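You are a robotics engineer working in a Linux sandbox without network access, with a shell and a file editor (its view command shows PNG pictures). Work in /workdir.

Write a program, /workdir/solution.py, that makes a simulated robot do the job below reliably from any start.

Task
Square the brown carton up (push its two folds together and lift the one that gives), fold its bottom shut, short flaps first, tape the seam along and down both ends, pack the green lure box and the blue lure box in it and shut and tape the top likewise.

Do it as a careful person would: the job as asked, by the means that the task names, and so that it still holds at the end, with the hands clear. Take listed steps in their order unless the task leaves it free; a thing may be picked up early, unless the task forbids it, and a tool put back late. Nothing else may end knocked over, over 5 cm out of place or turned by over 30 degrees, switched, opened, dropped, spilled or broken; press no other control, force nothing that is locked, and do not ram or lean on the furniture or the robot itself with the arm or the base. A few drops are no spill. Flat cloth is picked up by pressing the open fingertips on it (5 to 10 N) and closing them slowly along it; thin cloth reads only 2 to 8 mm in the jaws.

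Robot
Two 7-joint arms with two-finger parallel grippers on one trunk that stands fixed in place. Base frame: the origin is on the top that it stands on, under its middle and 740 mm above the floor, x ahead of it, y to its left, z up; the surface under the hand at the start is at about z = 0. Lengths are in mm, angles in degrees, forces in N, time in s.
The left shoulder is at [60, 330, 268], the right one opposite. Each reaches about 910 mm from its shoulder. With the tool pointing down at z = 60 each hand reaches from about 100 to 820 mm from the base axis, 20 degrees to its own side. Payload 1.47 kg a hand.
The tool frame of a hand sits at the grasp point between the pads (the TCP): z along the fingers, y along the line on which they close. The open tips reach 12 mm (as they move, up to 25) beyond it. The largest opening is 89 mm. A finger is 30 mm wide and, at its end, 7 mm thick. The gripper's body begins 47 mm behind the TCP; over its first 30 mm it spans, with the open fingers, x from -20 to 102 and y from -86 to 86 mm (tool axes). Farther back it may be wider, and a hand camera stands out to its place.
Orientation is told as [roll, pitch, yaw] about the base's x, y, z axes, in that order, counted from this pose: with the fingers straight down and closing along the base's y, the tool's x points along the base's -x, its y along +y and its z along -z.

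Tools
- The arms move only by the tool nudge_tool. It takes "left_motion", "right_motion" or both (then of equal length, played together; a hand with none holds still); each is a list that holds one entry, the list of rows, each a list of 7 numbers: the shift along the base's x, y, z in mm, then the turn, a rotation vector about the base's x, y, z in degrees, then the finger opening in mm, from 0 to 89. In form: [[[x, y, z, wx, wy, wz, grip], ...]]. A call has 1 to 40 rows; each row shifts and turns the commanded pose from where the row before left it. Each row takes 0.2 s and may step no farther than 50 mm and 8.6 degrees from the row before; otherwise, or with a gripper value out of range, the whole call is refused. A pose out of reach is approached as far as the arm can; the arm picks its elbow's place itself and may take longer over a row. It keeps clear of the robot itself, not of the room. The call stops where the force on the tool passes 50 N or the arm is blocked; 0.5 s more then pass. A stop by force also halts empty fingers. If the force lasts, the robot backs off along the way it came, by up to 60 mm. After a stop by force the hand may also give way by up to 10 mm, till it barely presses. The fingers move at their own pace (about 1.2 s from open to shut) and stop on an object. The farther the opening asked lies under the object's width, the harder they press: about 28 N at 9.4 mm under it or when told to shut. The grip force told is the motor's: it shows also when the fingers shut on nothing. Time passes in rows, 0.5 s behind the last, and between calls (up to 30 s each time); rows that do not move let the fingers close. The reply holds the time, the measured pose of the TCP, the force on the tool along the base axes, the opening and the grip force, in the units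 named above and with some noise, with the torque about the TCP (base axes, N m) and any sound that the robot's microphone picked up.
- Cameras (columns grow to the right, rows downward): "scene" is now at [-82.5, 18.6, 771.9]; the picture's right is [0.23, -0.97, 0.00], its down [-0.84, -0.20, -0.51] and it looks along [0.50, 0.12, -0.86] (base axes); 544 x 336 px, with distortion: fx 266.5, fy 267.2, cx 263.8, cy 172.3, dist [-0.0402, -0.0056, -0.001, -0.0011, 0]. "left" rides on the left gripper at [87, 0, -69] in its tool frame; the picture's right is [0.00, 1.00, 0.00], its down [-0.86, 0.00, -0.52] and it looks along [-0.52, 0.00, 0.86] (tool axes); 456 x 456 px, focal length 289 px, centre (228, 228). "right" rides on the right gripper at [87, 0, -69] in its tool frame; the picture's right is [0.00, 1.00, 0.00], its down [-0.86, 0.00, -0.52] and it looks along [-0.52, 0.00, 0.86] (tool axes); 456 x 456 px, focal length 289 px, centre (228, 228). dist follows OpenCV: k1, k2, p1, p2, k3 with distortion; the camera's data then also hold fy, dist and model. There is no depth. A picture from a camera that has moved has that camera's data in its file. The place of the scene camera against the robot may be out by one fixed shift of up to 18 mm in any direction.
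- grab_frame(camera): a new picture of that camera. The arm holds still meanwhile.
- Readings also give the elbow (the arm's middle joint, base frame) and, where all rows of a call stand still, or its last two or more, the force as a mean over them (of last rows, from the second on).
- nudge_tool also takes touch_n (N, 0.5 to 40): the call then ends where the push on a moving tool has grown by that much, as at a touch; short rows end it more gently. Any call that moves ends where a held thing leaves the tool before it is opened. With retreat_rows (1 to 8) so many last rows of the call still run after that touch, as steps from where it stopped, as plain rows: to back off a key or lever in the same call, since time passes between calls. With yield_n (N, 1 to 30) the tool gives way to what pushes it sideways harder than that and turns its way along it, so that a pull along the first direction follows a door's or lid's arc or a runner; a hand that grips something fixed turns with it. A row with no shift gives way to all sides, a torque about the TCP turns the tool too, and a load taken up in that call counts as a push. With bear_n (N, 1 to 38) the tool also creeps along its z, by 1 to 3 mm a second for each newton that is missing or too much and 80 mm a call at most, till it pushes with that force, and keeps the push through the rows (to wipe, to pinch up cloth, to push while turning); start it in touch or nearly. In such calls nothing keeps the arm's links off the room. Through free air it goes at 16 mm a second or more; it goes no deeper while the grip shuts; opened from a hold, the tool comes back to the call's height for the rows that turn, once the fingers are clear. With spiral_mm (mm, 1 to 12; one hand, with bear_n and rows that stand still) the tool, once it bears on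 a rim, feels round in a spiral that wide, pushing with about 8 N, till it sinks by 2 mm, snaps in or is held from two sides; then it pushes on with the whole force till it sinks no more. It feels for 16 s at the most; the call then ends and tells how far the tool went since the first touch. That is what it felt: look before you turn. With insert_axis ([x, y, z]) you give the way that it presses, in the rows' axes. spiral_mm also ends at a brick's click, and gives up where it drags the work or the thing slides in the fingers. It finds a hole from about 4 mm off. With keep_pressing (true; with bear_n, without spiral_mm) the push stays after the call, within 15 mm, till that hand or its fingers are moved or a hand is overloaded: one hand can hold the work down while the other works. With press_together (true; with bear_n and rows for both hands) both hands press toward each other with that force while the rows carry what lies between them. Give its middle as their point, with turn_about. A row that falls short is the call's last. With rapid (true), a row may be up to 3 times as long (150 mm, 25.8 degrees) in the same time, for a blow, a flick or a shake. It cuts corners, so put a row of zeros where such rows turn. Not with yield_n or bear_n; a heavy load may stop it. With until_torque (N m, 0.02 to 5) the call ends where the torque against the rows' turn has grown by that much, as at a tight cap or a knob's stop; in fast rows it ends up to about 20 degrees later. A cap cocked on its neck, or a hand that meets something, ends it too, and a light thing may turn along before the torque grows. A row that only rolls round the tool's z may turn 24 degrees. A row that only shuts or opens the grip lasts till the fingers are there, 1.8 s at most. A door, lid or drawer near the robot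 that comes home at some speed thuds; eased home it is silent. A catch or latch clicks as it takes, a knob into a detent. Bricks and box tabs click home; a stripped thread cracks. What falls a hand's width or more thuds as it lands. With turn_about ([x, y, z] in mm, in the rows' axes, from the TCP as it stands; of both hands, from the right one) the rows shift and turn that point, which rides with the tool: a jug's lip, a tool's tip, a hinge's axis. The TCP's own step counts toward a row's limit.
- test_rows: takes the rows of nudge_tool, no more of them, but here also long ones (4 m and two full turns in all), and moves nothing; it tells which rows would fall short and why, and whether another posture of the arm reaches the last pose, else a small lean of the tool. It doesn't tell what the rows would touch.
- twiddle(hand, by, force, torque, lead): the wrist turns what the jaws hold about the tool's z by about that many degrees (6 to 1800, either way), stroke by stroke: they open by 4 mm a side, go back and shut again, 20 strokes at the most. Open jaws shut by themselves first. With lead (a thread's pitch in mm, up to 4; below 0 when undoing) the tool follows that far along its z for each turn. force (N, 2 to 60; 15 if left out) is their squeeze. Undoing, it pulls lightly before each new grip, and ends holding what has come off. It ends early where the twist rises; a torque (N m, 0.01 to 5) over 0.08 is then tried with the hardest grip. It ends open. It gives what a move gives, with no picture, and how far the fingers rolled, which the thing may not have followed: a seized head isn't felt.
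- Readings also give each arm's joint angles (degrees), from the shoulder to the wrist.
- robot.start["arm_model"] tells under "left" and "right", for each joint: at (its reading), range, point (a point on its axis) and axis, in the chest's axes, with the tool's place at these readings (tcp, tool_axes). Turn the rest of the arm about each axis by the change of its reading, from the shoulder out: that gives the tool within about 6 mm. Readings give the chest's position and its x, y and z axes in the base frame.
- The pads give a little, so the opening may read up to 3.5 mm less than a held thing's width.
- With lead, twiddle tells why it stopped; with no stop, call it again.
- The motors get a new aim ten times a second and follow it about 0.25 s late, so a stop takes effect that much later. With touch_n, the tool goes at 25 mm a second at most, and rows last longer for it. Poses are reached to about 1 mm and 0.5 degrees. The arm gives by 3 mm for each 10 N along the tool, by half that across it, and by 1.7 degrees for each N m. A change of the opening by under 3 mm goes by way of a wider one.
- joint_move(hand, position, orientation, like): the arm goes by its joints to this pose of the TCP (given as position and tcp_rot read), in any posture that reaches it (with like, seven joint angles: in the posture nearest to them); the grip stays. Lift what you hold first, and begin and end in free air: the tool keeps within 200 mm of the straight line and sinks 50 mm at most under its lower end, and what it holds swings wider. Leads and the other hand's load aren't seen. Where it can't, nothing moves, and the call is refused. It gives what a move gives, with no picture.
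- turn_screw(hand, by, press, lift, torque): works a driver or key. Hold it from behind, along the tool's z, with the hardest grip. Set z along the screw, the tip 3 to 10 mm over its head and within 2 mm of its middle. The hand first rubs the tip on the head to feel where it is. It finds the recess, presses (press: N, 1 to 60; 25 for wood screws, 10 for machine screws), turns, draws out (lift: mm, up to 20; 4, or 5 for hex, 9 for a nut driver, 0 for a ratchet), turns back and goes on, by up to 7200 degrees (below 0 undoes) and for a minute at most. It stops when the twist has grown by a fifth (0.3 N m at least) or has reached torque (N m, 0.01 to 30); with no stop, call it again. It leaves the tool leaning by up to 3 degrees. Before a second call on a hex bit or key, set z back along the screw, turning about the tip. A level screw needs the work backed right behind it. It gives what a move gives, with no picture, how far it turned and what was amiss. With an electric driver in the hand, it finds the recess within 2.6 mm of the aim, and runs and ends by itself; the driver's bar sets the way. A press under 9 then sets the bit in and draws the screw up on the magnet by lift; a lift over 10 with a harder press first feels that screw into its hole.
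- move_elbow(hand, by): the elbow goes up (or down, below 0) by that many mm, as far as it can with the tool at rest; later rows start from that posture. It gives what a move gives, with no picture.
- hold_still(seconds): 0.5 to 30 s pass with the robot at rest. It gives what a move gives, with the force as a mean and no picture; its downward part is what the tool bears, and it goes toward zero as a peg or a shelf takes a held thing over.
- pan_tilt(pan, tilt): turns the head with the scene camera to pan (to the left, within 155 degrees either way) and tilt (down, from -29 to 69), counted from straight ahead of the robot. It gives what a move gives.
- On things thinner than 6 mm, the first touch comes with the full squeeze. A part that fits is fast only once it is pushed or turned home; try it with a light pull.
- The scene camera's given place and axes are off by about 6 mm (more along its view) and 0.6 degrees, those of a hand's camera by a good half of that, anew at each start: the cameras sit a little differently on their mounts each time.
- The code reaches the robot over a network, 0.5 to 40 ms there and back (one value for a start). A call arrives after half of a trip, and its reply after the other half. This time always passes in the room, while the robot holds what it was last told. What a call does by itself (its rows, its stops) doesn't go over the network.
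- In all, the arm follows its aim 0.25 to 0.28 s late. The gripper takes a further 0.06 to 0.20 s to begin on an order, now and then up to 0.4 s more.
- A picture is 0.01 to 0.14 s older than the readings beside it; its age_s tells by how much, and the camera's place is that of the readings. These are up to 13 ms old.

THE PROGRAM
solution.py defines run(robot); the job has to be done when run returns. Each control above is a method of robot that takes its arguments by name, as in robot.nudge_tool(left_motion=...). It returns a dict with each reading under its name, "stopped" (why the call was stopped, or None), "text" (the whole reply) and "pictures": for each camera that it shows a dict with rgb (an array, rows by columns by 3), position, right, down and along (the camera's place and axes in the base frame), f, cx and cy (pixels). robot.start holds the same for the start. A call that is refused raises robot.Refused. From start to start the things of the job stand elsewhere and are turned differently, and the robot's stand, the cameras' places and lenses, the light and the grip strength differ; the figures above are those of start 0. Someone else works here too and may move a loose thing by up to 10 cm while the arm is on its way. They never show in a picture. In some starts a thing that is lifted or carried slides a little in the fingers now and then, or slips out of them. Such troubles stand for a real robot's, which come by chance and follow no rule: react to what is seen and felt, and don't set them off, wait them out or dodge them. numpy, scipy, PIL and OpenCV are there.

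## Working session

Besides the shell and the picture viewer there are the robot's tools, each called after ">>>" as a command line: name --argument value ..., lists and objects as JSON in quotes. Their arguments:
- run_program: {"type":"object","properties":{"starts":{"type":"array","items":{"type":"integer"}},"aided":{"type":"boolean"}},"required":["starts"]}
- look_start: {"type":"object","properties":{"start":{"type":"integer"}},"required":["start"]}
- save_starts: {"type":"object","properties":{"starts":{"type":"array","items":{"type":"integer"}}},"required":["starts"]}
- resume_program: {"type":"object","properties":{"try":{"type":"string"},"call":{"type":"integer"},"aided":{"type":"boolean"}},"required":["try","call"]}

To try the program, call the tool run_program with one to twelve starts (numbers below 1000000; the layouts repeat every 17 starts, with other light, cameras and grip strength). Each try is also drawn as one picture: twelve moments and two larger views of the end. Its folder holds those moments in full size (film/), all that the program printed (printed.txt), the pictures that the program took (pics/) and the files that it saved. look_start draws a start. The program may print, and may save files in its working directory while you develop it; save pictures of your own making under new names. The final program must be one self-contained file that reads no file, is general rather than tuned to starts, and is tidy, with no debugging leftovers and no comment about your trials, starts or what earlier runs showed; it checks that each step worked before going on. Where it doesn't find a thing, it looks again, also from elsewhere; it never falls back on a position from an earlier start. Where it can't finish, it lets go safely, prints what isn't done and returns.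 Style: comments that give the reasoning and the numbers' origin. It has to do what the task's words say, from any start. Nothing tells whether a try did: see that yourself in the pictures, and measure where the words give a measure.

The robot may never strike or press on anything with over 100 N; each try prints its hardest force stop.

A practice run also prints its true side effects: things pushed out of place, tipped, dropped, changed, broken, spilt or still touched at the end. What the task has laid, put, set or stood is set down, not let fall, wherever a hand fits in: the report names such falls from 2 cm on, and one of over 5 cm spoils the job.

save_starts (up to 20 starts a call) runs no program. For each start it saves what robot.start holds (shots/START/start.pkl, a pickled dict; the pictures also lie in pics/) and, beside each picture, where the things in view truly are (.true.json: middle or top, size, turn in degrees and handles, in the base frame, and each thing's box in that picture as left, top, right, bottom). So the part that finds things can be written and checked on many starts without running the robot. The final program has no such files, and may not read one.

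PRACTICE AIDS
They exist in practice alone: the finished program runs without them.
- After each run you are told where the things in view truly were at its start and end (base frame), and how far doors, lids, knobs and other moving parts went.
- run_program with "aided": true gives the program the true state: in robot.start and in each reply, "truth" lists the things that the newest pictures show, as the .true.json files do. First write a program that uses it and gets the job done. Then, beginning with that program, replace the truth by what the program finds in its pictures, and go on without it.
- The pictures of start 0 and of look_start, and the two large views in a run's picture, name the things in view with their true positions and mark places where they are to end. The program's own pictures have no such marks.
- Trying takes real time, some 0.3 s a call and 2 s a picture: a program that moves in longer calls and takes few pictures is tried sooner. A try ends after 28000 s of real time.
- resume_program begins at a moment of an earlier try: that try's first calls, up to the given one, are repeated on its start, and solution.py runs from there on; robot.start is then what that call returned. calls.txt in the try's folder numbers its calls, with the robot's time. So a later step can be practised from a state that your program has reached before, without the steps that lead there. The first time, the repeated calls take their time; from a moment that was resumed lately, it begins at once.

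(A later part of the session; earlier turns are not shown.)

```bash
cd /workdir; wc -l src/*.py; cat dev/b; grep -n "hang_gun" -r dev/*.py src/*.py
```

```text
   244 src/a_geom.py
   324 src/b_arm.py
   549 src/c_eyes.py
   908 src/d_job.py
    18 src/e_run.py
  2043 total
#!/bin/bash
# b first last call0 [extra files]: build solution.py (FROM=run for resumes)
cd /workdir; f=$1; l=$2; c=$3; shift 3
( cat src/a_geom.py src/b_arm.py src/c_eyes.py src/d_job.py src/e_run.py dev/harness.py; for x in "$@"; do cat dev/$x; done; echo "FIRST,LAST,CALL0,FROM=$f,$l,$c,'$FROM'" ) > solution.py; python3 -m py_compile solution.py && echo ok
dev/e27.py:39:            self.lay_gun(self.hang_gun(origin, axes, views))
dev/e27.py:42:    def hang_gun(self, origin, axes, views):
dev/e28.py:46:            self.lay_gun(self.hang_gun(origin, axes, views))
dev/e28.py:56:                    self.lay_gun(self.hang_gun(origin, axes, views))
dev/e30.py:3:a=s.index('    def fetch_gun(self):'); b=s.index('    def hang_gun(')
dev/e30.py:20:                    self.lay_gun(self.hang_gun(origin, axes, views))
dev/h_cycles.py:34:for _n in('slide_gun','hang_gun','lay_gun'): _spy(Job,_n)
dev/h_flip.py:25:        self.lay_gun(sign*self.hang_gun(o,gun_axes(f),views))
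dev/h_flip.py:34:for _n in('slide_gun','hang_gun','lay_gun'): _spy(Job,_n)
dev/t29.py:11:    try: job.hang_gun(o,A,[])
```

```bash
cd /workdir; cat src/a_geom.py
```

```text
"""Square up a flat carton, tape its bottom, pack two lure boxes and tape its top.

Lengths are in mm, angles in degrees and forces in N, all in the robot's base frame.
A pose is a pair (TCP, matrix whose columns are the tool's axes).
"""
import contextlib
import itertools
import re

import cv2
import numpy as np
from scipy.spatial.transform import Rotation

X, Y, Z = np.eye(3)
LEFT, RIGHT = HANDS = ('left', 'right')
SIDE = {LEFT: 1, RIGHT: -1}
OTHER = {LEFT: RIGHT, RIGHT: LEFT}
TOOL_DOWN = np.diag([-1., 1., -1.])       # the attitude that roll, pitch and yaw count from

# The carton, as measured with the hand cameras.
LONG, SHORT, CARD = 220., 150., 4.        # inside lengths of its walls; thickness of the card
FLAP = 76.                                # from a flap's crease to its edge
LONG_CREASE, SHORT_CREASE = 43.3, 39.3    # the flaps' creases, from the middle of the walls
HALF_OPEN = LONG_CREASE + FLAP            # height of that middle when it stands on open flaps
HALF_SHUT = LONG_CREASE + CARD / 2        # and when it stands on shut ones
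END = LONG / 2 + CARD                     # from the middle to the outside of an end wall
FLAT = LONG + SHORT                       # from fold to fold while it is flat
# How far the upper flaps (the short ones, the far one, the near one) are folded in at each stage.
OPEN, SHORT_IN, AJAR, SHUT = (0, 0, 0), (80, 0, 0), (87, 45, 45), (90, 90, 90)
LURE_BOX = np.array([165., 50., 32.])
LURES = ('green', 'blue')

# The tape gun lies on its side. Its axes: a from handle to roller, c up, b = c x a; the origin is
# on the bench under the middle of its outline.
ROLL_AT, ROLL_RADIUS, HUB_RADIUS, ROLL_TOP = np.array([37., 10., 0.]), 56., 38., 54.
KNOB_RADIUS = 14.                         # it stands 4 mm proud of the hub, over the centre of mass
ROLLER_AT, ROLLER_RADIUS = np.array([141., -50., 29.]), 12.5
HANDLE_AT, HANDLE_SIZE = np.array([-88., -17., 29.]), np.array([126., 22., 30.])
TAPE_RUN = np.array([[84., 40., 0.], [132., -42., 0.]])       # from the roll to the roller
GUN_PLATE = np.array([[-38., -30., 0.], [-38., 24., 0.], [70., 24., 0.], [150., -42., 0.], [143., -60., 0.]])
GUN_BALLS = [(141, -50, 29, 28), (100, -30, 29, 35), (34, 10, 29, 62), (-70, -17, 29, 20),
             (-110, -17, 29, 20), (-145, -17, 29, 20)]     # middles and radii that cover it
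GUN_GRASP = np.array([-51., -17., 31.5])  # as near to the roll as the fingers fit
# The fingers slant along the handle, so that the wrist is above the gun while taping. At 47 degrees
# the handle's end meets the palm, which keeps the gun's weight from turning it any farther.
GUN_SLANT = 45.5
GUN_END = np.array([-130., -17., 29.])    # pinched here, the handle's end swings past the palm
# How it can come to rest, as (slope, roll): on its plate, upside down, on roll and roller, on roll and
# handle; and roughly so on its back, or leaning on something.
RESTING = [(0, 0), (-4, 180), (48, -90), (-21, -90)]
LEANING = [(0, 90), (35, -45), (35, -135), (15, 0), (15, 180)]

# Places chosen so that both arms reach all that they must with room to spare.
SQUARING_FOLD = np.array([320., 105., 0.])    # the flat carton's left fold
DRAG_AT = 130.                                # from there to the fingers that slide it
WORK_PLACE = np.array([300., -35., 0.])       # the standing carton, its long side along y


class Trouble(Exception):
    """A step did not do what it should."""


class OutOfReach(Trouble):
    """No posture of the arm suits a move."""


def vec(*values):
    return np.array(values, float)


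def unit(v):
    return np.asarray(v, float) / np.linalg.norm(v)


def cos(angle):
    return np.cos(np.radians(angle))


def sin(angle):
    return np.sin(np.radians(angle))


def wrap(angle, period=360):
    return (angle + period / 2) % period - period / 2


def heading(yaw):
    return vec(cos(yaw), sin(yaw), 0)


def yaw_of(v):
    return np.degrees(np.arctan2(v[1], v[0]))


def level(point, z=0.):
    return vec(point[0], point[1], z)


def rot(axis, angle):
    return cv2.Rodrigues(unit(axis) * np.radians(angle))[0]


def turn_between(start, end):
    return Rotation.from_matrix(end @ start.T).as_rotvec(degrees=True)


def attitude(along, camera):
    """Tool axes with the fingers along one direction and the camera toward another."""
    z = unit(along)
    x = unit(camera - z * (camera @ z))
    return np.column_stack([x, np.cross(z, x), z])


def upright(camera, lean=0.):
    """Fingers down; the wrist leans toward the camera's side, or away from it when below 0."""
    return attitude(-Z * cos(lean) - camera * sin(lean), camera)


def looking_down(place, side):
    """The pose that puts the hand's camera at a place, looking straight down, on that side of the fingers."""
    axes = upright(side, -31.2)
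    return place - axes @ vec(87, 0, -69), axes


def gun_axes(forward):
    return np.column_stack([forward, np.cross(Z, forward), Z])


def gun_attitude(yaw, slope, roll):
    """The gun's axes with its nose sloping down, rolled about its handle."""
    return rot(Z, yaw) @ rot(Y, slope) @ rot(X, roll)


def gun_in_hand(slant, grasp):
    """The gun's origin and axes in the frame of the tool that holds it so."""
    axes = upright(X, -slant).T
    return -axes @ grasp, axes


def tip_length(opening):
    """How far the tips reach beyond the TCP: 12.2 when open, and they swing on 55 mm links."""
    return 12.2 + np.sqrt(55 ** 2 - (35.5 - (89 - opening) / 2) ** 2) - 42.


def on_tips(point, axes, opening=0.):
    """The pose that puts the fingertips' leading edge at a point below them. Tips are 30 wide."""
    edge = -15 * np.clip(axes[2, 0] / sin(3), -1, 1)
    return point - axes @ vec(edge, 0, tip_length(opening)), axes


def shifted(pose, by):
    return pose[0] + by, pose[1]


def backed_off(pose, distance):
    return shifted(pose, -pose[1][:, 2] * distance)


def swung(pose, pivot, turn):
    return pivot + turn @ (pose[0] - pivot), turn @ pose[1]


def steps_between(start, end, step, turn):
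    shift, angle = np.linalg.norm(end[0] - start[0]), np.linalg.norm(turn_between(start[1], end[1]))
    return max(1, int(np.ceil(max(shift / step, angle / turn) - 1e-6)))


def blend(start, end, count):
    """So many evenly spaced poses, the last of which is the end."""
    turn = np.radians(turn_between(start[1], end[1]))
    return [(start[0] + (end[0] - start[0]) * t, cv2.Rodrigues(turn * t)[0] @ start[1])
            for t in np.arange(1, count + 1) / count]


def block_distance(points, block):
    """Distance of points from a block (middle, axes, half sizes); below 0 inside it."""
    middle, axes, half = block
    beyond = np.abs((points - middle) @ axes) - half
    return np.linalg.norm(np.maximum(beyond, 0), axis=-1) + np.minimum(beyond.max(axis=-1), 0)


def block_corners(block):
    middle, axes, half = block
    return middle + (np.array(list(itertools.product((-1, 1), repeat=3))) * half) @ axes.T


def block_between(low, high):
    return (vec(*low) + high) / 2, np.eye(3), (vec(*high) - low) / 2


class Carton:
    """The standing carton: its middle on the bench, its long direction (to the left), its waist's height."""

    def __init__(self, middle, along, waist, skew=0., flaps=OPEN):
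        self.middle, self.along, self.waist, self.skew, self.flaps = level(middle), unit(level(along)), waist, skew, flaps
        self.ahead = np.cross(self.along, Z)
        self.across = rot(Z, -skew) @ self.ahead       # the way its end walls run
        self.top = waist + HALF_SHUT

    def in_place(self):
        return np.linalg.norm(self.middle - WORK_PLACE) < 25 and self.along @ Y > cos(8)

    def at(self, ahead, along, height):
        return self.middle + self.ahead * ahead + self.along * along + Z * height

    def block(self):
        top = self.top + FLAP * cos(min(self.flaps))
        return self.at(0, 0, top / 2), np.column_stack([self.ahead, self.along, Z]), vec(SHORT / 2 + CARD, END, top / 2)

    def on_flap(self, outward, axes, angle, radius, opening=0., aside=0.):
        """The pose in which the fingertips touch an upper flap from outside, folded in by an angle.

        radius counts from the crease to the tips' inner edge, which keeps its place on the card and so does
        not drag the carton. aside counts along the crease (to the left on a long flap, ahead on a short one)."""
        if abs(outward @ self.along) > .5:
            crease = self.at(aside, 0, self.waist + SHORT_CREASE) + outward * (LONG + CARD) / 2
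        else:
            crease = self.at(0, aside, self.waist + LONG_CREASE) + outward * (SHORT + CARD) / 2
        up, out = Z * cos(angle) - outward * sin(angle), Z * sin(angle) + outward * cos(angle)
        tips = np.array([axes @ vec(x, y * (7 + opening / 2), tip_length(opening)) for x in (-15, 15) for y in (-1, 1)])
        tcp = crease + up * radius - axes @ vec(-15 * np.sign(axes[:, 0] @ outward), 0, tip_length(opening))
        return tcp + out * (CARD / 2 - ((tcp + tips - crease) @ out).min()), axes


def lure_block(middle, along):
    return level(middle, max(middle[2], LURE_BOX[2] / 2)), np.column_stack([along, np.cross(Z, along), Z]), LURE_BOX / 2


def flat_block(fold, across):
    """The flat carton from the middle of its left fold and the direction from its right fold to that."""
    return (level(fold - across * FLAT / 2, 6), np.column_stack([np.cross(across, Z), across, Z]),
            vec(HALF_OPEN, FLAT / 2, 6))


def rim(block):
    """Points round a lying block's outline, 10 mm over the bench."""
    t = np.linspace(-1, 1, 13)
    square = np.vstack([np.column_stack([t, 0 * t + side, 0 * t]) for side in (-1, 1)])
    points = block[0] + (np.vstack([square, square[:, [1, 0, 2]]]) * block[2]) @ block[1].T
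    return points * vec(1, 1, 0) + Z * 10


def gap_between(one, other):
    return min(block_distance(rim(one), other).min(), block_distance(level(other[0], 10), one))
```

```bash
cd /workdir; cat src/b_arm.py
```

```text
# ---------------------------------------------------------------------------------------------
# Arms and room
# ---------------------------------------------------------------------------------------------

# What the arms keep out of, measured with the head camera and widened to hold wherever it stands.
SOCKS = [block_between((380, 250, 0), (500, 440, 60)), block_between((365, -900, 0), (500, -615, 62))]
ROOM = SOCKS + [block_between(*corners) for corners in (
    ((-900, -900, -200), (900, 900, 0)),        # the bench
    ((-900, -900, 0), (900, -685, 1200)),       # the wall on the right
    ((485, -900, 630), (900, 900, 665)),        # the shelf
    ((500, 30, 0), (900, 480, 70)),             # the baskets
    ((500, -900, 0), (900, -400, 125)),
    ((-100, -45, 0), (20, 45, 130)))]           # the foot of the head's mast
ROOM.append((vec(620, -170, 75), rot(Y, 36), vec(100, 270, 165)))     # the leaning leaflet
ROOM.append((vec(-58, 0, 400), rot(Y, -4), vec(36, 32, 420)))         # the head's mast

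# Balls (link, share of its length, sideways offset, radius) that cover the upper arm and the forearm's two parts.
# The robot's own guard keeps 20 mm farther off the shoulder than its housing reaches.
ARM_BALLS = np.array([[0, 0, -20, 70], [0, 0, 62, 74], [0, .4, 55, 62], [0, .5, 0, 52], [0, .75, 0, 52], [0, 1, 0, 52],
                      [1, 0, -76, 52], [1, .7, -58, 50], [1, 0, 0, 52], [1, 1, 0, 50],
                      [2, .3, 0, 45], [2, .5, -45, 32], [2, .75, -60, 30], [2, 1, -45, 42], [2, 1, 25, 45]])
# Balls (x, y, z in the tool's axes, radius) that cover the wrist, the gripper and its camera.
HAND_BALLS = np.array([[0, 0, -260, 48], [0, 0, -215, 48], [0, 0, -170, 48], [0, 0, -130, 48],
                       [0, 0, -90, 42], [0, 45, -75, 35], [0, -45, -75, 35], [85, 0, -80, 27],
                       [-40, 0, -105, 25]], float)
FINGER_BALLS = np.array([[0, 30, -5, 27], [0, -30, -5, 27]], float)
NO_LOAD = np.empty((0, 4))
# Joint angles that keep each arm out of the other's way and of the head camera's view of the work.
REST = {LEFT: vec(36, -58, -35, 133, -29, 98, 10), RIGHT: vec(15, -38, -30, 126, -17, 87, -8)}
LEAST_MARGIN = -3.     # the balls and blocks are all a little too large
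HOLD_FORCE = 25.       # at a friction of 0.3, enough to hold the carton against the tape gun's push


class Arm:
    """One arm's kinematics, for many postures (rows of seven angles) at once."""

    def __init__(self, model, chest, side):
        self.zero = np.radians(model['at'])
        self.low, self.high = np.array(model['range'], float).T
        self.axes = np.array([unit(axis) for axis in model['axis']])
        self.cross = np.array([np.cross(np.eye(3), axis) for axis in self.axes])
        points = np.vstack([model['point'], model['tcp']]) + chest
        self.base, self.links = points[0], np.diff(points, axis=0)
        u, _, v = np.linalg.svd(np.array(model['tool_axes'], float).T)
        self.tool = u @ v
        self.to_bend = -230 * np.sign(self.links[3] @ self.axes[4])     # the forearm is cranked
        straight = self.forward(np.zeros((1, 7)))[3][0]
        self.sideways = -side * np.sign(straight[1::2] @ straight[1])   # the left arm's angles are mirrored
        # Postures to search from: elbow up and forearm ahead.
        self.seeds = np.random.RandomState(0).uniform([-70, -50, -80, 70, -70, 30, -170],
                                                      [90, 40, 80, 160, 70, 110, 170], (48, 7))

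    def forward(self, postures):
        """TCP, tool axes, and a point on each joint with its axis."""
        angles = (np.radians(postures) - self.zero)[..., None, None]
        turns = np.eye(3) + np.sin(angles) * self.cross + (1 - np.cos(angles)) * (self.cross @ self.cross)
        for joint in range(1, 7):
            turns[:, joint] = turns[:, joint - 1] @ turns[:, joint]
        points = self.base + np.cumsum(np.einsum('nkij,kj->nki', turns, self.links), axis=1)
        joints = np.concatenate([np.broadcast_to(self.base, (len(points), 1, 3)), points[:, :6]], axis=1)
        return points[:, 6], turns[:, 6] @ self.tool, joints, np.einsum('nkij,kj->nki', turns, self.axes)

    def solve(self, pose, postures, rounds):
        """Least change of the postures that reaches a pose, as the arm's own control moves it."""
        for _ in range(rounds):
            tcp, tool, joints, axes = self.forward(postures)
            turn = Rotation.from_matrix(pose[1] @ tool.transpose(0, 2, 1)).as_rotvec()
            miss = np.hstack([pose[0] - tcp, 200 * turn])       # a radian counts as 200 mm
            error = np.linalg.norm(miss, axis=1)
            miss *= (80 / np.maximum(error, 80))[:, None]
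            jacobian = np.concatenate([np.cross(axes, tcp[:, None] - joints), 200 * axes], axis=2)
            damped = np.linalg.solve(jacobian.transpose(0, 2, 1) @ jacobian + 60 * np.eye(6), miss[..., None])
            postures = np.clip(postures + np.degrees(jacobian @ damped)[..., 0], self.low, self.high)
        return postures, error

    def balls(self, postures, extra=None):
        """Middles and radii of balls that cover the arm from the shoulder to the hand."""
        tcp, tool, joints, axes = self.forward(postures)
        bend = joints[:, 4] + axes[:, 4] * self.to_bend
        starts = np.stack([joints[:, 1], joints[:, 3], bend], axis=1)
        ends = np.stack([joints[:, 2], bend, joints[:, 4]], axis=1)
        link = ARM_BALLS[:, 0].astype(int)
        middles = (starts[:, link] + (ends - starts)[:, link] * ARM_BALLS[:, 1:2]
                   + (axes[:, 1::2] * self.sideways[:, None])[:, link] * ARM_BALLS[:, 2:3])
        hand = HAND_BALLS if extra is None else np.vstack([HAND_BALLS, extra])
        middles = np.concatenate([middles, tcp[:, None] + hand[:, :3] @ tool.transpose(0, 2, 1)], axis=1)
        return middles, np.r_[ARM_BALLS[:, 3], hand[:, 3]]

    def clearance(self, postures, blocks, balls=None, extra=None):
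        """The least gap to some blocks and balls, to the robot's two pedestals and to its own shoulder."""
        middles, radii = self.balls(postures, extra)
        gap = np.min([block_distance(middles, block) for block in blocks], axis=0)
        fore = np.count_nonzero(ARM_BALLS[:, 0] < 2) + 2        # only what lies beyond can meet its own arm
        for side, first in ((1, fore), (-1, 0)):
            nearest = np.clip(middles * Z, 0, 270) + level(self.base * vec(1, side, 1))
            gap[:, first:] = np.minimum(gap, np.linalg.norm(middles - nearest, axis=2) - 62)[:, first:]
        own = np.linalg.norm(middles[:, fore:, None] - middles[:, None, :3], axis=3) - 58
        gap[:, fore:] = np.minimum(gap[:, fore:], own.min(axis=2))
        gap[:, :2] = 999        # the shoulder only turns on the spot
        if balls is not None:
            away = np.linalg.norm(middles[:, :, None] - balls[0], axis=3) - balls[1]
            gap = np.minimum(gap, away.min(axis=2))
        return (gap - radii).min(axis=1)

    def postures_for(self, poses, present, balls=None, blocks=()):
        """Postures at the first pose from which the arm can run through the rest, and their margins."""
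        starts, error = self.solve(poses[0], np.vstack([present, self.seeds]), 45)
        starts = starts[(error < .5) & (starts[:, 5] > -10) & (np.abs(starts[:, [2, 4]]) < 125).all(axis=1)]
        postures, margin = starts, np.full(len(starts), 999.)
        path = [poses[0]] + [pose for a, b in zip(poses, poses[1:])
                             for pose in blend(a, b, steps_between(a, b, 35, 10))]
        for pose in path if len(starts) else ():
            before = postures
            postures, error = self.solve(pose, postures, 4)
            to_limit = np.minimum(postures - self.low, self.high - postures).min(axis=1)
            jump = np.abs(postures - before).max(axis=1)        # large near a singular posture
            # A degree to a joint's end counts as 3 mm of room.
            margin = np.min([margin, 3 * to_limit, 110 - 2.5 * jump, np.where(error < 2, 999, -999),
                             self.clearance(postures, ROOM + list(blocks), balls)], axis=0)
        return starts, margin

    def route_margin(self, start, ends, blocks, balls, extra):
        """Room along the joints' straight way to each end posture; its very ends count for less."""
        t = np.linspace(0, 1, 15)[1:]
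        way = (start + (ends - start)[:, None] * t[:, None]).reshape(-1, 7)
        gap = self.clearance(way, blocks, balls, extra).reshape(len(ends), -1)
        here = self.clearance(start[None], blocks, balls, extra)
        grace = np.maximum(20 - here, 0) * (1 - t) ** 2 + np.maximum(20 - gap[:, -1:], 0) * t ** 2
        # joint_move refuses ways that stray 200 mm from the straight line or sink by 50 mm.
        tcp = self.forward(way)[0].reshape(len(ends), -1, 3)
        first, last = self.forward(start[None])[0][0], tcp[:, -1:]
        line = last - first
        along = np.clip(((tcp - first) * line).sum(axis=2) / ((line ** 2).sum(axis=2) + 1e-6), 0, 1)
        stray = np.linalg.norm(tcp - first - along[..., None] * line, axis=2)
        sink = np.minimum(first[2], last[..., 2]) - tcp[..., 2]
        return np.min([gap + grace, 195 - stray, 3 * (48 - sink)], axis=0).min(axis=1)


def rows_through(poses, opening):
    return [[*map(float, b[0] - a[0]), *map(float, turn_between(a[1], b[1])), float(opening)]
            for a, b in zip(poses, poses[1:])]


class Rig:
    """The robot's controls, with the commanded poses kept and the replies checked."""

    def __init__(self, robot):
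        self.robot, self.last = robot, dict(robot.start)
        chest = vec(*self.last['chest position'])
        self.arm = {hand: Arm(self.last['arm_model'][hand], chest, SIDE[hand]) for hand in HANDS}
        self.pose = {hand: self.measured(hand) for hand in HANDS}
        self.opening = {hand: min(self.width(hand), 89.) for hand in HANDS}
        self.load = {hand: NO_LOAD for hand in HANDS}               # balls round what a hand holds
        self.things = {}                                            # blocks round what lies about
        self.sounds = []

    def measured(self, hand):
        turn = Rotation.from_euler('xyz', self.last[hand + '_tcp_rot'], degrees=True)
        return vec(*self.last[hand + '_position']), turn.as_matrix() @ TOOL_DOWN

    def force(self, hand):
        return vec(*self.last[hand + '_wrist_force'])

    def width(self, hand):
        return self.last[hand + '_width']

    def holds(self, hand):
        return self.opening[hand] == 0 and self.width(hand) > 1.5 and self.last[hand + '_grip_force'] > 5

    def posture(self, hand):
        return vec(*self.last[hand + '_joint angles'])

    def balls(self, hand):
        middles, radii = self.arm[hand].balls(self.posture(hand)[None], np.vstack([FINGER_BALLS, self.load[hand]]))
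        return middles[0], radii

    def call(self, control, **arguments):
        reply = getattr(self.robot, control)(**arguments)
        self.last.update(reply)
        for heard in re.findall(r'^heard: (.*)$', reply['text'], re.M):
            self.sounds += heard.split(', ')
        return reply

    def wait(self, seconds):
        self.call('hold_still', seconds=seconds)

    def move(self, paths, step=40., grip=None, settle=0, **options):
        """Run hands through equally long lists of poses. Tells whether a touch ended the move.

        grip gives new openings; settle adds rows at rest, over which the force is averaged."""
        self.opening.update(grip or {})
        ways = {hand: [self.pose[hand]] for hand in paths}
        for ends in zip(*paths.values()):
            count = max(steps_between(way[-1], end, step, 8.) for way, end in zip(ways.values(), ends))
            for way, end in zip(ways.values(), ends):
                way += blend(way[-1], end, count)
        ways = {hand: way[1:] + way[-1:] * settle for hand, way in ways.items()}
        while any(ways.values()):
            motions = {hand + '_motion': [rows_through([self.pose[hand]] + way[:40], self.opening[hand])]
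                       for hand, way in ways.items()}
            reply = self.call('nudge_tool', **motions, **options)
            stop, short = reply['stopped'], 'out of reach' in reply['text']
            if not stop and not short:
                self.pose.update({hand: way[:40][-1] for hand, way in ways.items()})
                ways = {hand: way[40:] for hand, way in ways.items()}
                continue
            self.pose.update({hand: self.measured(hand) for hand in (HANDS if stop else paths)})
            if stop and 'as was asked' in stop:
                return True
            slipped = re.search(r'row (\d+) \((left|right) hand\): the held thing left', stop or '')
            if slipped and not len(self.load[slipped[2]]):
                # A flap that slid out from between empty fingers is no loss: go on from that row.
                rest = {hand: way[min(int(slipped[1]), len(way) - 1):] for hand, way in ways.items()}
                return self.move(rest, step, **options)
            raise Trouble(stop or 'a pose is out of reach')
        self.check_loads()
        return False

    def check_loads(self):
        for hand in HANDS:
            if len(self.load[hand]) and not self.holds(hand):
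                raise Trouble(f'what the {hand} hand held has slipped out')

    def go(self, hand, *poses, grip=None, **options):
        return self.move({hand: list(poses)}, grip=None if grip is None else {hand: grip}, **options)

    def shift(self, hand, by, **options):
        return self.go(hand, shifted(self.pose[hand], by), **options)

    def set_grip(self, **openings):
        self.move({hand: [self.pose[hand]] for hand in openings}, grip=openings)

    def press(self, hand, direction, force, stiffness, most, free=np.zeros(3)):
        """Advance by small steps till the hand pushes with a force; free is what it reads in the air.

        Unlike a stop by touch, this leaves the other hand's push as it is. Tells the way gone."""
        gone = 0.
        for _ in range(20):
            missing = force + (self.force(hand) - free) @ direction
            if abs(missing) < 1 + .1 * force:
                return gone
            step = float(np.clip(missing / stiffness, -6, 6))
            gone += step
            if abs(gone) > most:
                break
            self.shift(hand, direction * step, step=3, settle=3)
        raise Trouble(f'the {hand} hand finds nothing firm to press on')

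    def hold_down(self, hand, most):
        """Bear on the carton. The arm yields sideways as it does, at 2 N a mm; that push is taken out
        again, for it would use up the carton's friction on the bench."""
        self.press(hand, -Z, HOLD_FORCE, 3, most)
        self.shift(hand, level(self.force(hand)) / 2, settle=2)

    def margin(self, hand, poses, blocks=()):
        """The best margin with which a hand could run through these poses."""
        return self.arm[hand].postures_for(poses, self.posture(hand), self.balls(OTHER[hand]), blocks)[1].max(initial=-999)

    def reaches(self, hand, poses):
        """The robot's own word on whether a hand can run through these poses from where it is."""
        rows = rows_through([self.pose[hand], *poses], self.opening[hand])
        return 'every row is in reach' in self.robot.test_rows(**{hand + '_motion': [rows]})['text']

    def travel(self, hand, poses, mind_other=True):
        """Go through free air to the first pose, in a posture that suits the others as well."""
        other = self.balls(OTHER[hand]) if mind_other else None
        ends, margins = self.arm[hand].postures_for(poses, self.posture(hand), other)
        if margins.max(initial=-999) < LEAST_MARGIN:
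            raise OutOfReach(f'the {hand} hand cannot reach {np.round(poses[0][0])}')
        good = margins >= min(margins.max() - 8, 30)
        self.assume(hand, ends[good], margins[good])

    def travel_best(self, hand, ways, blocks):
        """Travel to the start of the way that leaves most room, the earlier the better. Tells which that is."""
        margins = [min(self.margin(hand, way, blocks), 20) for way in ways]
        if max(margins, default=-999) < LEAST_MARGIN:
            raise OutOfReach(f'the {hand} hand has no room')
        self.travel(hand, ways[np.argmax(margins)])
        return np.argmax(margins)

    def rest(self, *hands):
        for hand in hands:
            if np.abs(self.posture(hand) - REST[hand]).max() > 6:
                self.assume(hand, REST[hand][None])

    def assume(self, hand, ends, margins=0):
        """Move by the joints, clear of everything, into the best of some postures."""
        arm, other = self.arm[hand], self.balls(OTHER[hand])
        blocks, extra = ROOM + list(self.things.values()), np.vstack([FINGER_BALLS, self.load[hand]])
        chance = np.random.RandomState(1)
        for refusals in range(8):
            start = self.posture(hand)
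            rooms = arm.route_margin(start, ends, blocks, other, extra)
            pick = (3 * np.minimum(rooms, 25) + .5 * np.minimum(margins, 50) - .06 * np.abs(ends - start).sum(axis=1)).argmax()
            end, room = ends[pick], -999 if refusals % 2 else rooms[pick]
            route = [end]
            if room < 12:
                # Go round by way of a posture between the two with the hand raised or drawn in.
                between = (start + end) / 2
                vias = between + chance.uniform(-1, 1, (150, 7)) * vec(35, 30, 30, 30, 30, 30, 40) * (1 + refusals / 6)
                vias = np.clip(vias, arm.low + 10, arm.high - 10)
                rooms = np.min([arm.clearance(vias, blocks, other, extra)] + [
                    arm.route_margin(posture, vias, blocks, other, extra) for posture in (start, end)], axis=0)
                pick = (np.minimum(rooms, 30) - .02 * np.abs(vias - between).sum(axis=1)).argmax()
                if rooms[pick] > room:
                    room, route = rooms[pick], [vias[pick], end]
            if room >= LEAST_MARGIN and all(self.joint_move(hand, posture) for posture in route):
                return
        raise Trouble(f'the {hand} hand has no free way')

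    def joint_move(self, hand, posture):
        """Tells whether the robot's own guard let the arm go."""
        tcp, tool = [part[0] for part in self.arm[hand].forward(posture[None])[:2]]
        angles = Rotation.from_matrix(tool @ TOOL_DOWN.T).as_euler('xyz', degrees=True)
        try:
            reply = self.call('joint_move', hand=hand, position=tcp.tolist(), orientation=angles.tolist(), like=posture.tolist())
        except self.robot.Refused:
            return False
        self.pose.update({each: self.measured(each) for each in (HANDS if reply['stopped'] else [hand])})
        if reply['stopped']:
            raise Trouble(reply['stopped'])
        self.check_loads()
        return True
```

```bash
cd /workdir; sed -n 1,330p src/d_job.py
```

```text
# ---------------------------------------------------------------------------------------------
# The job
# ---------------------------------------------------------------------------------------------

OVERVIEW = vec(220, -80, 500)                    # from here a hand's camera sees the flat carton wherever it lies
GUN_STATION = vec(270, -510, 0), heading(13)     # where the gun is easy to pick up
TURNING_PLACE = vec(305, -435, 0)                # round here its handle can swing clear of everything

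# The bench that the carton and the hands round it need; the second block is under the left camera
# while that hand leans back from the rising wall.
WORK_AREA = [block_between((70, -330, 0), (470, 20, 60)), block_between((190, 20, 0), (470, 135, 60)),
             block_between((285, 135, 0), (355, 270, 60))]

ATTEMPTS = 5
TOP_FORCE, END_FORCE = 7.5, 6.6      # tape takes from 4 N on; on an end wall, over 6 lever the jaws open
GUN_LIFT = vec(20, 10, 170)      # steeply, for the roller points at a basket
TAIL = 36.             # how far the roller runs down each end; with the tape's free end that makes the leaflet's 50
ROLLER_OUT = END + ROLLER_RADIUS
# The gun's way back over the carton, as stations: along the seam, above the top, rise of the handle.
TO_LEFT_END = [(-100, 60, 45), (END, 45, 60), (ROLLER_OUT + 20, 10, 82), (ROLLER_OUT + 10, -TAIL, 92)]
# Balls round the fingertips and knuckles of jaws that are 80 open.
OPEN_JAWS = np.array([[x, side * y, z, radius] for side in (1, -1)
                      for x, y, z, radius in ((-9, 44, 5, 6), (9, 44, 5, 6), (0, 50, -25, 16), (0, 62, -60, 22))])


class Job:
    def __init__(self, robot):
        self.rig = Rig(robot)
        self.eyes = Eyes(self.rig)
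        self.gun_home = None        # where the gun was found
        self.gun_in_hand = None     # its origin and axes in the right tool's frame
        self.strip_laid = False     # from when a strip has reached its end till it has been looked at
        self.put_back = None        # how to be rid of what a hand is carrying
        self.loose = list(LURES)    # the lure boxes that are not packed yet
        self.over_carton = set()    # and those that have been lifted to be packed

    def let_go(self):
        """Put down what is being carried, and bring the hands up and away from whatever they touch."""
        rig = self.rig
        put_back, self.put_back = self.put_back, None
        if put_back:
            try:
                put_back()
            except Trouble:
                self.put_back = put_back if any(map(rig.holds, HANDS)) else None
                if self.put_back:
                    raise
        for hand in HANDS:
            rig.load[hand] = NO_LOAD
            if rig.holds(hand):
                rig.set_grip(**{hand: min(rig.width(hand) + 7, 89)})
        for hand in sorted(HANDS, key=lambda hand: -rig.pose[hand][0][2]):
            rise = 280 - rig.pose[hand][0][2]
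            if rise > 0:
                with contextlib.suppress(Trouble):      # as high as it goes will do
                    rig.go(hand, backed_off(rig.pose[hand], 15), shifted(backed_off(rig.pose[hand], 15), Z * rise), step=25)
        rig.rest(*sorted(HANDS, key=lambda hand: SIDE[hand] * rig.pose[hand][0][1], reverse=True))

    def recover(self):
        for _ in range(3):
            try:
                return self.let_go()
            except (Trouble, self.rig.robot.Refused) as trouble:
                print(f'Could not get the hands clear: {trouble}.')

    def tare(self, hand):
        """What a hand reads in free air, with whatever it holds."""
        self.rig.go(hand, self.rig.pose[hand], settle=6)
        return self.rig.force(hand)

    def survey(self):
        rig = self.rig
        rig.call('pan_tilt', pan=0, tilt=62)
        rig.rest(*HANDS)
        self.gun_home = self.eyes.gun()
        for name in LURES:
            self.eyes.lure(name)
        self.eyes.calibrate(OVERVIEW, [-X])

    def slide(self, options, obstacles=(), force=8):
        """Draw something flat over the bench under the two open fingertips. Of some options
        (hand, lean, poses) the most upright one is taken that leaves the arm enough room."""
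        rig = self.rig
        hand, _, poses = max(options, key=lambda option: min(rig.margin(
            option[0], [shifted(option[2][0], Z * 110)] + option[2], obstacles), 20) - abs(option[1]) / 10)
        rig.travel(hand, [shifted(poses[0], Z * 110)] + poses)
        rig.go(hand, shifted(poses[0], Z * 10), grip=89)
        if not rig.go(hand, shifted(poses[0], -Z * 14), step=3, touch_n=3):
            raise Trouble('the fingers met nothing to slide')
        rig.go(hand, *[(level(tcp, rig.pose[hand][0][2]), axes) for tcp, axes in poses[1:]], step=15, bear_n=force)
        rig.pose[hand] = rig.measured(hand)
        rig.shift(hand, Z * 120)
        rig.rest(hand)

    def drag(self, top, goal, along, turn, force=8):
        """Where the jaws cannot get at a thing, the fingertips draw it away by its top, turning it on the way."""
        self.slide([(hand, lean, [on_tips(top + level(goal - top) * t, upright(rot(Z, turn * t + side) @ unit(along), lean), 89)
                                  for t in np.linspace(0, 1, 6)])
                    for hand in HANDS for side in (90, -90) for lean in (5, 20, 35, -20, -35)], [self.rig.things['carton']], force)

    # ----- the lure boxes -----

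    @staticmethod
    def on_lure(middle, camera, lean):
        """The pose that holds a lure box across its width, with the pads 18 mm down its sides.

        A hand that must lean away from something also holds the box farther toward that end."""
        return middle - camera * 2.2 * lean + Z * (20 + .1 * lean), upright(camera, -lean)

    def lure_way(self, place, camera, end, lean, height):
        grasp = self.on_lure(place, camera, lean)
        away = level(grasp[0] - self.rig.arm[LEFT].base)        # it rises slantwise, off the left shoulder
        away *= max(215 / np.linalg.norm(away) - 1, 0) / 190
        return [shifted(grasp, (Z + away) * 120), grasp, shifted(grasp, (Z + away) * height), shifted(end, Z * height), end]

    def plan_lure(self, name, goals, height, leans):
        """How best to take a lure box to one of some goals (middle, camera direction).

        Tells the merit, the hand, the camera's direction on taking it, the lean and the last pose."""
        rig = self.rig
        middle, along = self.eyes.lure(name)
        others = [block for other, block in rig.things.items() if other != name]
        best = None
        for lean, hand, camera in itertools.product(leans, HANDS, (along, -along)):
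            for goal in goals:
                way = self.lure_way(middle, camera, self.on_lure(*goal, lean), lean, height)
                jaws = way[1][0] + OPEN_JAWS[:, :3] @ way[1][1].T
                margin = min(rig.margin(hand, way[:2], [rig.things['carton']]), 30,
                             *(3 * (block_distance(jaws, block) - OPEN_JAWS[:, 3]).min() for block in others))
                if best is not None and margin - .3 * lean < best[0]:
                    break
                merit = min(rig.margin(hand, way), margin) - .3 * lean - .03 * np.linalg.norm(turn_between(way[0][1], way[-1][1]))
                if best is None or merit > best[0]:
                    best = merit, hand, camera, lean, way[-1]
            if best[0] > 22:
                break
        return best

    def carry_lure(self, name, plan, height, opening):
        rig = self.rig
        _, hand, camera, lean, end = plan
        rig.set_grip(**{hand: 80})
        rig.travel(hand, self.lure_way(rig.things[name][0], camera, end, lean, height))
        seen = self.eyes.lure_below(hand, rig.things[name])
        way = seen and self.lure_way(seen[0], seen[1] * np.sign(seen[1] @ camera), end, lean, height)
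        if not way or not rig.reaches(hand, way):
            raise Trouble(f'the {name} lure box is not where it was')
        rig.go(hand, shifted(way[1], Z * 45))
        if rig.go(hand, way[1], step=5, touch_n=6):
            raise Trouble(f'the fingers landed on something beside the {name} lure box')
        rig.set_grip(**{hand: 0})
        if abs(rig.width(hand) - LURE_BOX[1]) > 5:
            raise Trouble(f'the {name} lure box is not in the fingers')

        def put(above, pose, opening):
            rig.go(hand, above, step=30)
            if not (rig.go(hand, shifted(pose, Z * 20), step=5, touch_n=10) or rig.go(hand, shifted(pose, -Z * 20), step=2.5, touch_n=3)):
                raise Trouble('the lure box found no ground')
            if rig.pose[hand][0][2] > pose[0][2] + 15:
                raise Trouble('the lure box has landed on something')
            self.put_back, rig.load[hand] = None, NO_LOAD
            rig.set_grip(**{hand: opening})
            rig.shift(hand, Z * max(height, 110), step=25)

        def put_back():
            if rig.holds(hand):
                rig.go(hand, (level(rig.pose[hand][0], way[2][0][2]), rig.pose[hand][1]), step=30)
                put(way[2], way[1], 75)

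        del rig.things[name]
        rig.load[hand] = np.array([[x, 0, 20, 30] for x in (-60, 0, 60)])
        self.put_back = put_back
        rig.go(hand, way[2], step=30)
        put(way[3], end, opening)
        return hand

    def parking_place(self, name, sweep, gap):
        """The nearest place on the left where a lure box is out of the carton's way by some gap."""
        here = self.rig.things[name]
        others = [block for other, block in self.rig.things.items() if other != name]
        others.append(block_between((-100, 270, 0), (120, 395, 200)))      # the left arm's foot
        places = [lure_block(vec(x, y, 0), heading(yaw))
                  for x in range(70, 311, 15) for y in range(60, 361, 15) for yaw in (0, 30, 60, 90, 120, 150)]
        # Within 215 of the left arm's foot a box is hard to take up again.
        places.sort(key=lambda place: np.linalg.norm(place[0] - here[0]) + 60 * (1 - abs(place[1][:, 0] @ here[1][:, 0]))
                    + 6 * max(215 - np.linalg.norm(level(place[0] - self.rig.arm[LEFT].base)), 0))
        for place in places:
            if (rim(place)[:, 1].max() < 385 and all(gap_between(place, block) > gap for block in (*WORK_AREA, *sweep))
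                    and all(gap_between(place, block) > 28 for block in others + SOCKS + ROOM[-3:])):
                return place[0], place[1][:, 0]
        raise Trouble(f'there is no room to set the {name} lure box aside')

    def set_aside(self, name, sweep=(), gap=14):
        goal, along = self.parking_place(name, sweep, gap)
        plan = self.plan_lure(name, [(goal, along), (goal, -along)], 42, (0, 14, 26))
        if plan[0] > -5:
            self.rig.rest(self.carry_lure(name, plan, 42, 75))
        else:
            middle, axes, _ = self.rig.things[name]
            self.drag(level(middle, LURE_BOX[2]), goal, axes[:, 0], wrap(yaw_of(along) - yaw_of(axes[:, 0]), 180))

    def make_room(self, sweep=()):
        """Set aside the lure boxes that lie where the carton is worked on, or on the blocks that it will sweep."""
        rig = self.rig
        for gap in (14, 14, 22, 30, 30):       # the head camera may see a box nearer than it is
            for name in self.loose:
                self.eyes.lure(name)
            in_the_way = [name for name in self.loose if min(gap_between(rig.things[name], block) for block in (*WORK_AREA, *sweep)) < 0]
            if not in_the_way:
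                return
            self.set_aside(max(in_the_way, key=lambda name: rig.things[name][0][1]), sweep, gap)
        raise Trouble('the lure boxes stay in the way')

    # ----- squaring the carton up -----

    def drag_way(self, fold, across, count):
        """Places (left fold, direction) that the flat carton passes on its way to be squared.

        It turns about the fingers, and keeps back where a corner would swing into the leaflet."""
        turn = wrap(90 - yaw_of(across))
        start, end = fold - across * DRAG_AT, SQUARING_FOLD - Y * DRAG_AT
        way = []
        for t in np.linspace(0, 1, count + 1):
            direction = rot(Z, turn * t) @ across
            fold_now = start + (end - start) * t + direction * DRAG_AT
            beyond = rim(flat_block(fold_now, direction))[:, 0].max() - SQUARING_FOLD[0] - HALF_OPEN
            way.append((fold_now - X * max(beyond, 0) * (t > 0), direction))
        return way

    def place_flat(self):
        """Slide the flat carton to where both hands can work on its folds."""
        rig = self.rig
        twist = before = 0.
        for _ in range(5):
            self.make_room([flat_block(*place) for place in self.drag_way(*self.eyes.lying()[:2], 10)])
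            fold, across, _ = self.eyes.lying()
            turn = wrap(90 - yaw_of(across))
            if np.linalg.norm(fold - SQUARING_FOLD) < 12 and abs(turn) < 3:
                return fold, across
            # The fingertips slip round on the card. So they turn farther, by what the last slide showed.
            followed = np.clip((before - turn) / twist, .4, 1) if abs(twist) > 5 else 1
            twist, before = np.clip(turn / followed, -max(abs(turn), 60), max(abs(turn), 60)), turn
            self.slide([(LEFT, lean, [
                on_tips(place - direction * DRAG_AT + Z * 13, upright(rot(Z, twist * step / 10) @ across * sign, lean * sign), 89)
                for step, (place, direction) in enumerate(self.drag_way(fold, across, 10))])
                for sign in (-1, 1) for lean in (0, 15, 30)])
        raise Trouble('the flat carton does not slide into place')

    def aim_camera(self):
        """Set the head camera finely at the work place: from two opposite sides, the hand camera's own error cancels."""
        fold, across = self.place_flat()
        self.eyes.calibrate(level(fold - across * FLAT / 2, 380), [X, -X])

    def square_up(self):
        """The left fingers stop the left fold; the right ones push the other, which gives, and lift it."""
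        rig = self.rig
        if self.eyes.lying(opened=True)[2] > 30:
            return
        fold, across = self.place_flat()

        def edge_at(point, axes):
            return point - axes @ vec(-15, 0, tip_length(0)), axes

        def lifted(angle):
            """The right fold swings about the crease 150 away; the fingers stay pressed into it by the bite."""
            bite = np.interp(angle, (2, 6, 14, 30, 80, 110), (19, 19, 9, 5, 5, 0))
            radius = np.interp(angle, (80, 120), (SHORT, SHORT - 15))
            return across * (bite - radius * cos(angle) - CARD * sin(angle)) + Z * radius * sin(angle)

        def swing(*angles):
            rig.go(RIGHT, *[shifted(touch, across * 19 + lifted(angle) - lifted(2)) for angle in np.hstack(angles)])

        stop = edge_at(fold + Z * 2, upright(across, 2))
        leant = [edge_at(fold + Z * (1 + 30 * sin(lean)), upright(across, lean)) for lean in range(6, 27, 4)]
        pusher = edge_at(fold - across * FLAT + Z, upright(-across, -3))
        rig.set_grip(left=0, right=0)
        before = {LEFT: shifted(stop, across * 12), RIGHT: shifted(pusher, -across * 12)}
        rig.travel(LEFT, [shifted(before[LEFT], Z * 130), stop] + leant)
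        rig.travel(RIGHT, [shifted(before[RIGHT], Z * 130), pusher] + [
            shifted(pusher, lifted(angle) - lifted(0)) for angle in (30, 60, 98)], mind_other=False)
        rig.move({hand: [shifted(before[hand], Z * 9)] for hand in HANDS}, step=25)
        rig.move({hand: [before[hand]] for hand in HANDS}, step=1.5)      # the tips may graze the bench
        rig.go(LEFT, stop, step=5)
        if not rig.shift(RIGHT, across * 30, step=3, touch_n=8):
            raise Trouble('the fingers did not meet the folds')
        touch = rig.pose[RIGHT]
        rig.shift(RIGHT, across * 19, step=3)
        swing(np.linspace(3, 8, 7), np.linspace(10.5, 55, 17))
        rig.go(LEFT, *leant)       # the left wall is coming up where the hand was
        swing(np.linspace(58, 98, 15))
        rig.wait(30)               # creases that are held past square spring back less
        swing(np.linspace(95, 30, 23))
        rig.move({RIGHT: [shifted(rig.pose[RIGHT], (Z - across) * 30), shifted(rig.pose[RIGHT], Z * 170 - across * 50)],
                  LEFT: [shifted(rig.pose[LEFT], (Z + across) * 30), (fold + across * 60 + Z * 200, upright(across))]})
        rig.rest(RIGHT, LEFT)
        if self.eyes.lying(opened=True)[2] < 30:
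            raise Trouble('the carton did not open')

    def stand_up(self):
        """Take the opened carton by a bottom flap and stand it bottom up."""
        rig = self.rig
        if self.eyes.stands():
            return
        self.make_room()
        fold, across, opened = self.eyes.lying(opened=True)
        ahead = np.cross(across, Z)
        crease = fold + (across + Z) * CARD / 2
        # The hand comes down at 59 degrees onto the flap's end, so that it is still above the carton
        # after a quarter turn. Its body cannot lean with the wall by more than 32 degrees.
        square = attitude(ahead * cos(59) - Z * sin(59), Z)
        square_at = crease - ahead * (HALF_OPEN - 2) + Z * 100
        pinch = swung((square_at, square), crease, rot(ahead, 90 - opened))[0], rot(ahead, min(90 - opened, 32)) @ square
        righted = [swung((square_at, square), crease, rot(ahead, lean)) for lean in np.linspace(min(90 - opened, 32), 0, 6)]
        middle, aim = crease - across * (LONG + CARD) / 2 + Z * (SHORT + CARD) / 2, vec(250, WORK_PLACE[1], 0)
        turned = []
        for t in np.linspace(0, 1, 13):
            place = level(middle + (aim - middle) * t, np.interp(t, (0, .5, 1), (115, 200, 200)))
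            turn = rot(Z, wrap(90 - yaw_of(across)) * t) @ rot(across, 90 * t)
            turned.append((place + turn @ (square_at - middle), turn @ square))
        # Hanging from one flap, the carton droops by 6 degrees.
        hanging = swung(turned[-1], turned[-1][0] - Z * 80, rot(X, -5.8))
        hanging = level(hanging[0], 2 * HALF_OPEN + 22), hanging[1]
        # It comes down behind the top flap's edge, more steeply so that its wrist keeps off the head's mast.
        before = pinch[0] - ahead * 33 + Z * 12, rot(pinch[1][:, 1], -12) @ pinch[1]
        above = shifted(before, across * 20 + Z * 75)
        rig.set_grip(left=65)
        rig.travel(LEFT, [above, before, pinch] + righted + turned + [hanging])
        rig.go(LEFT, before)
        rig.go(LEFT, pinch, step=15)
```

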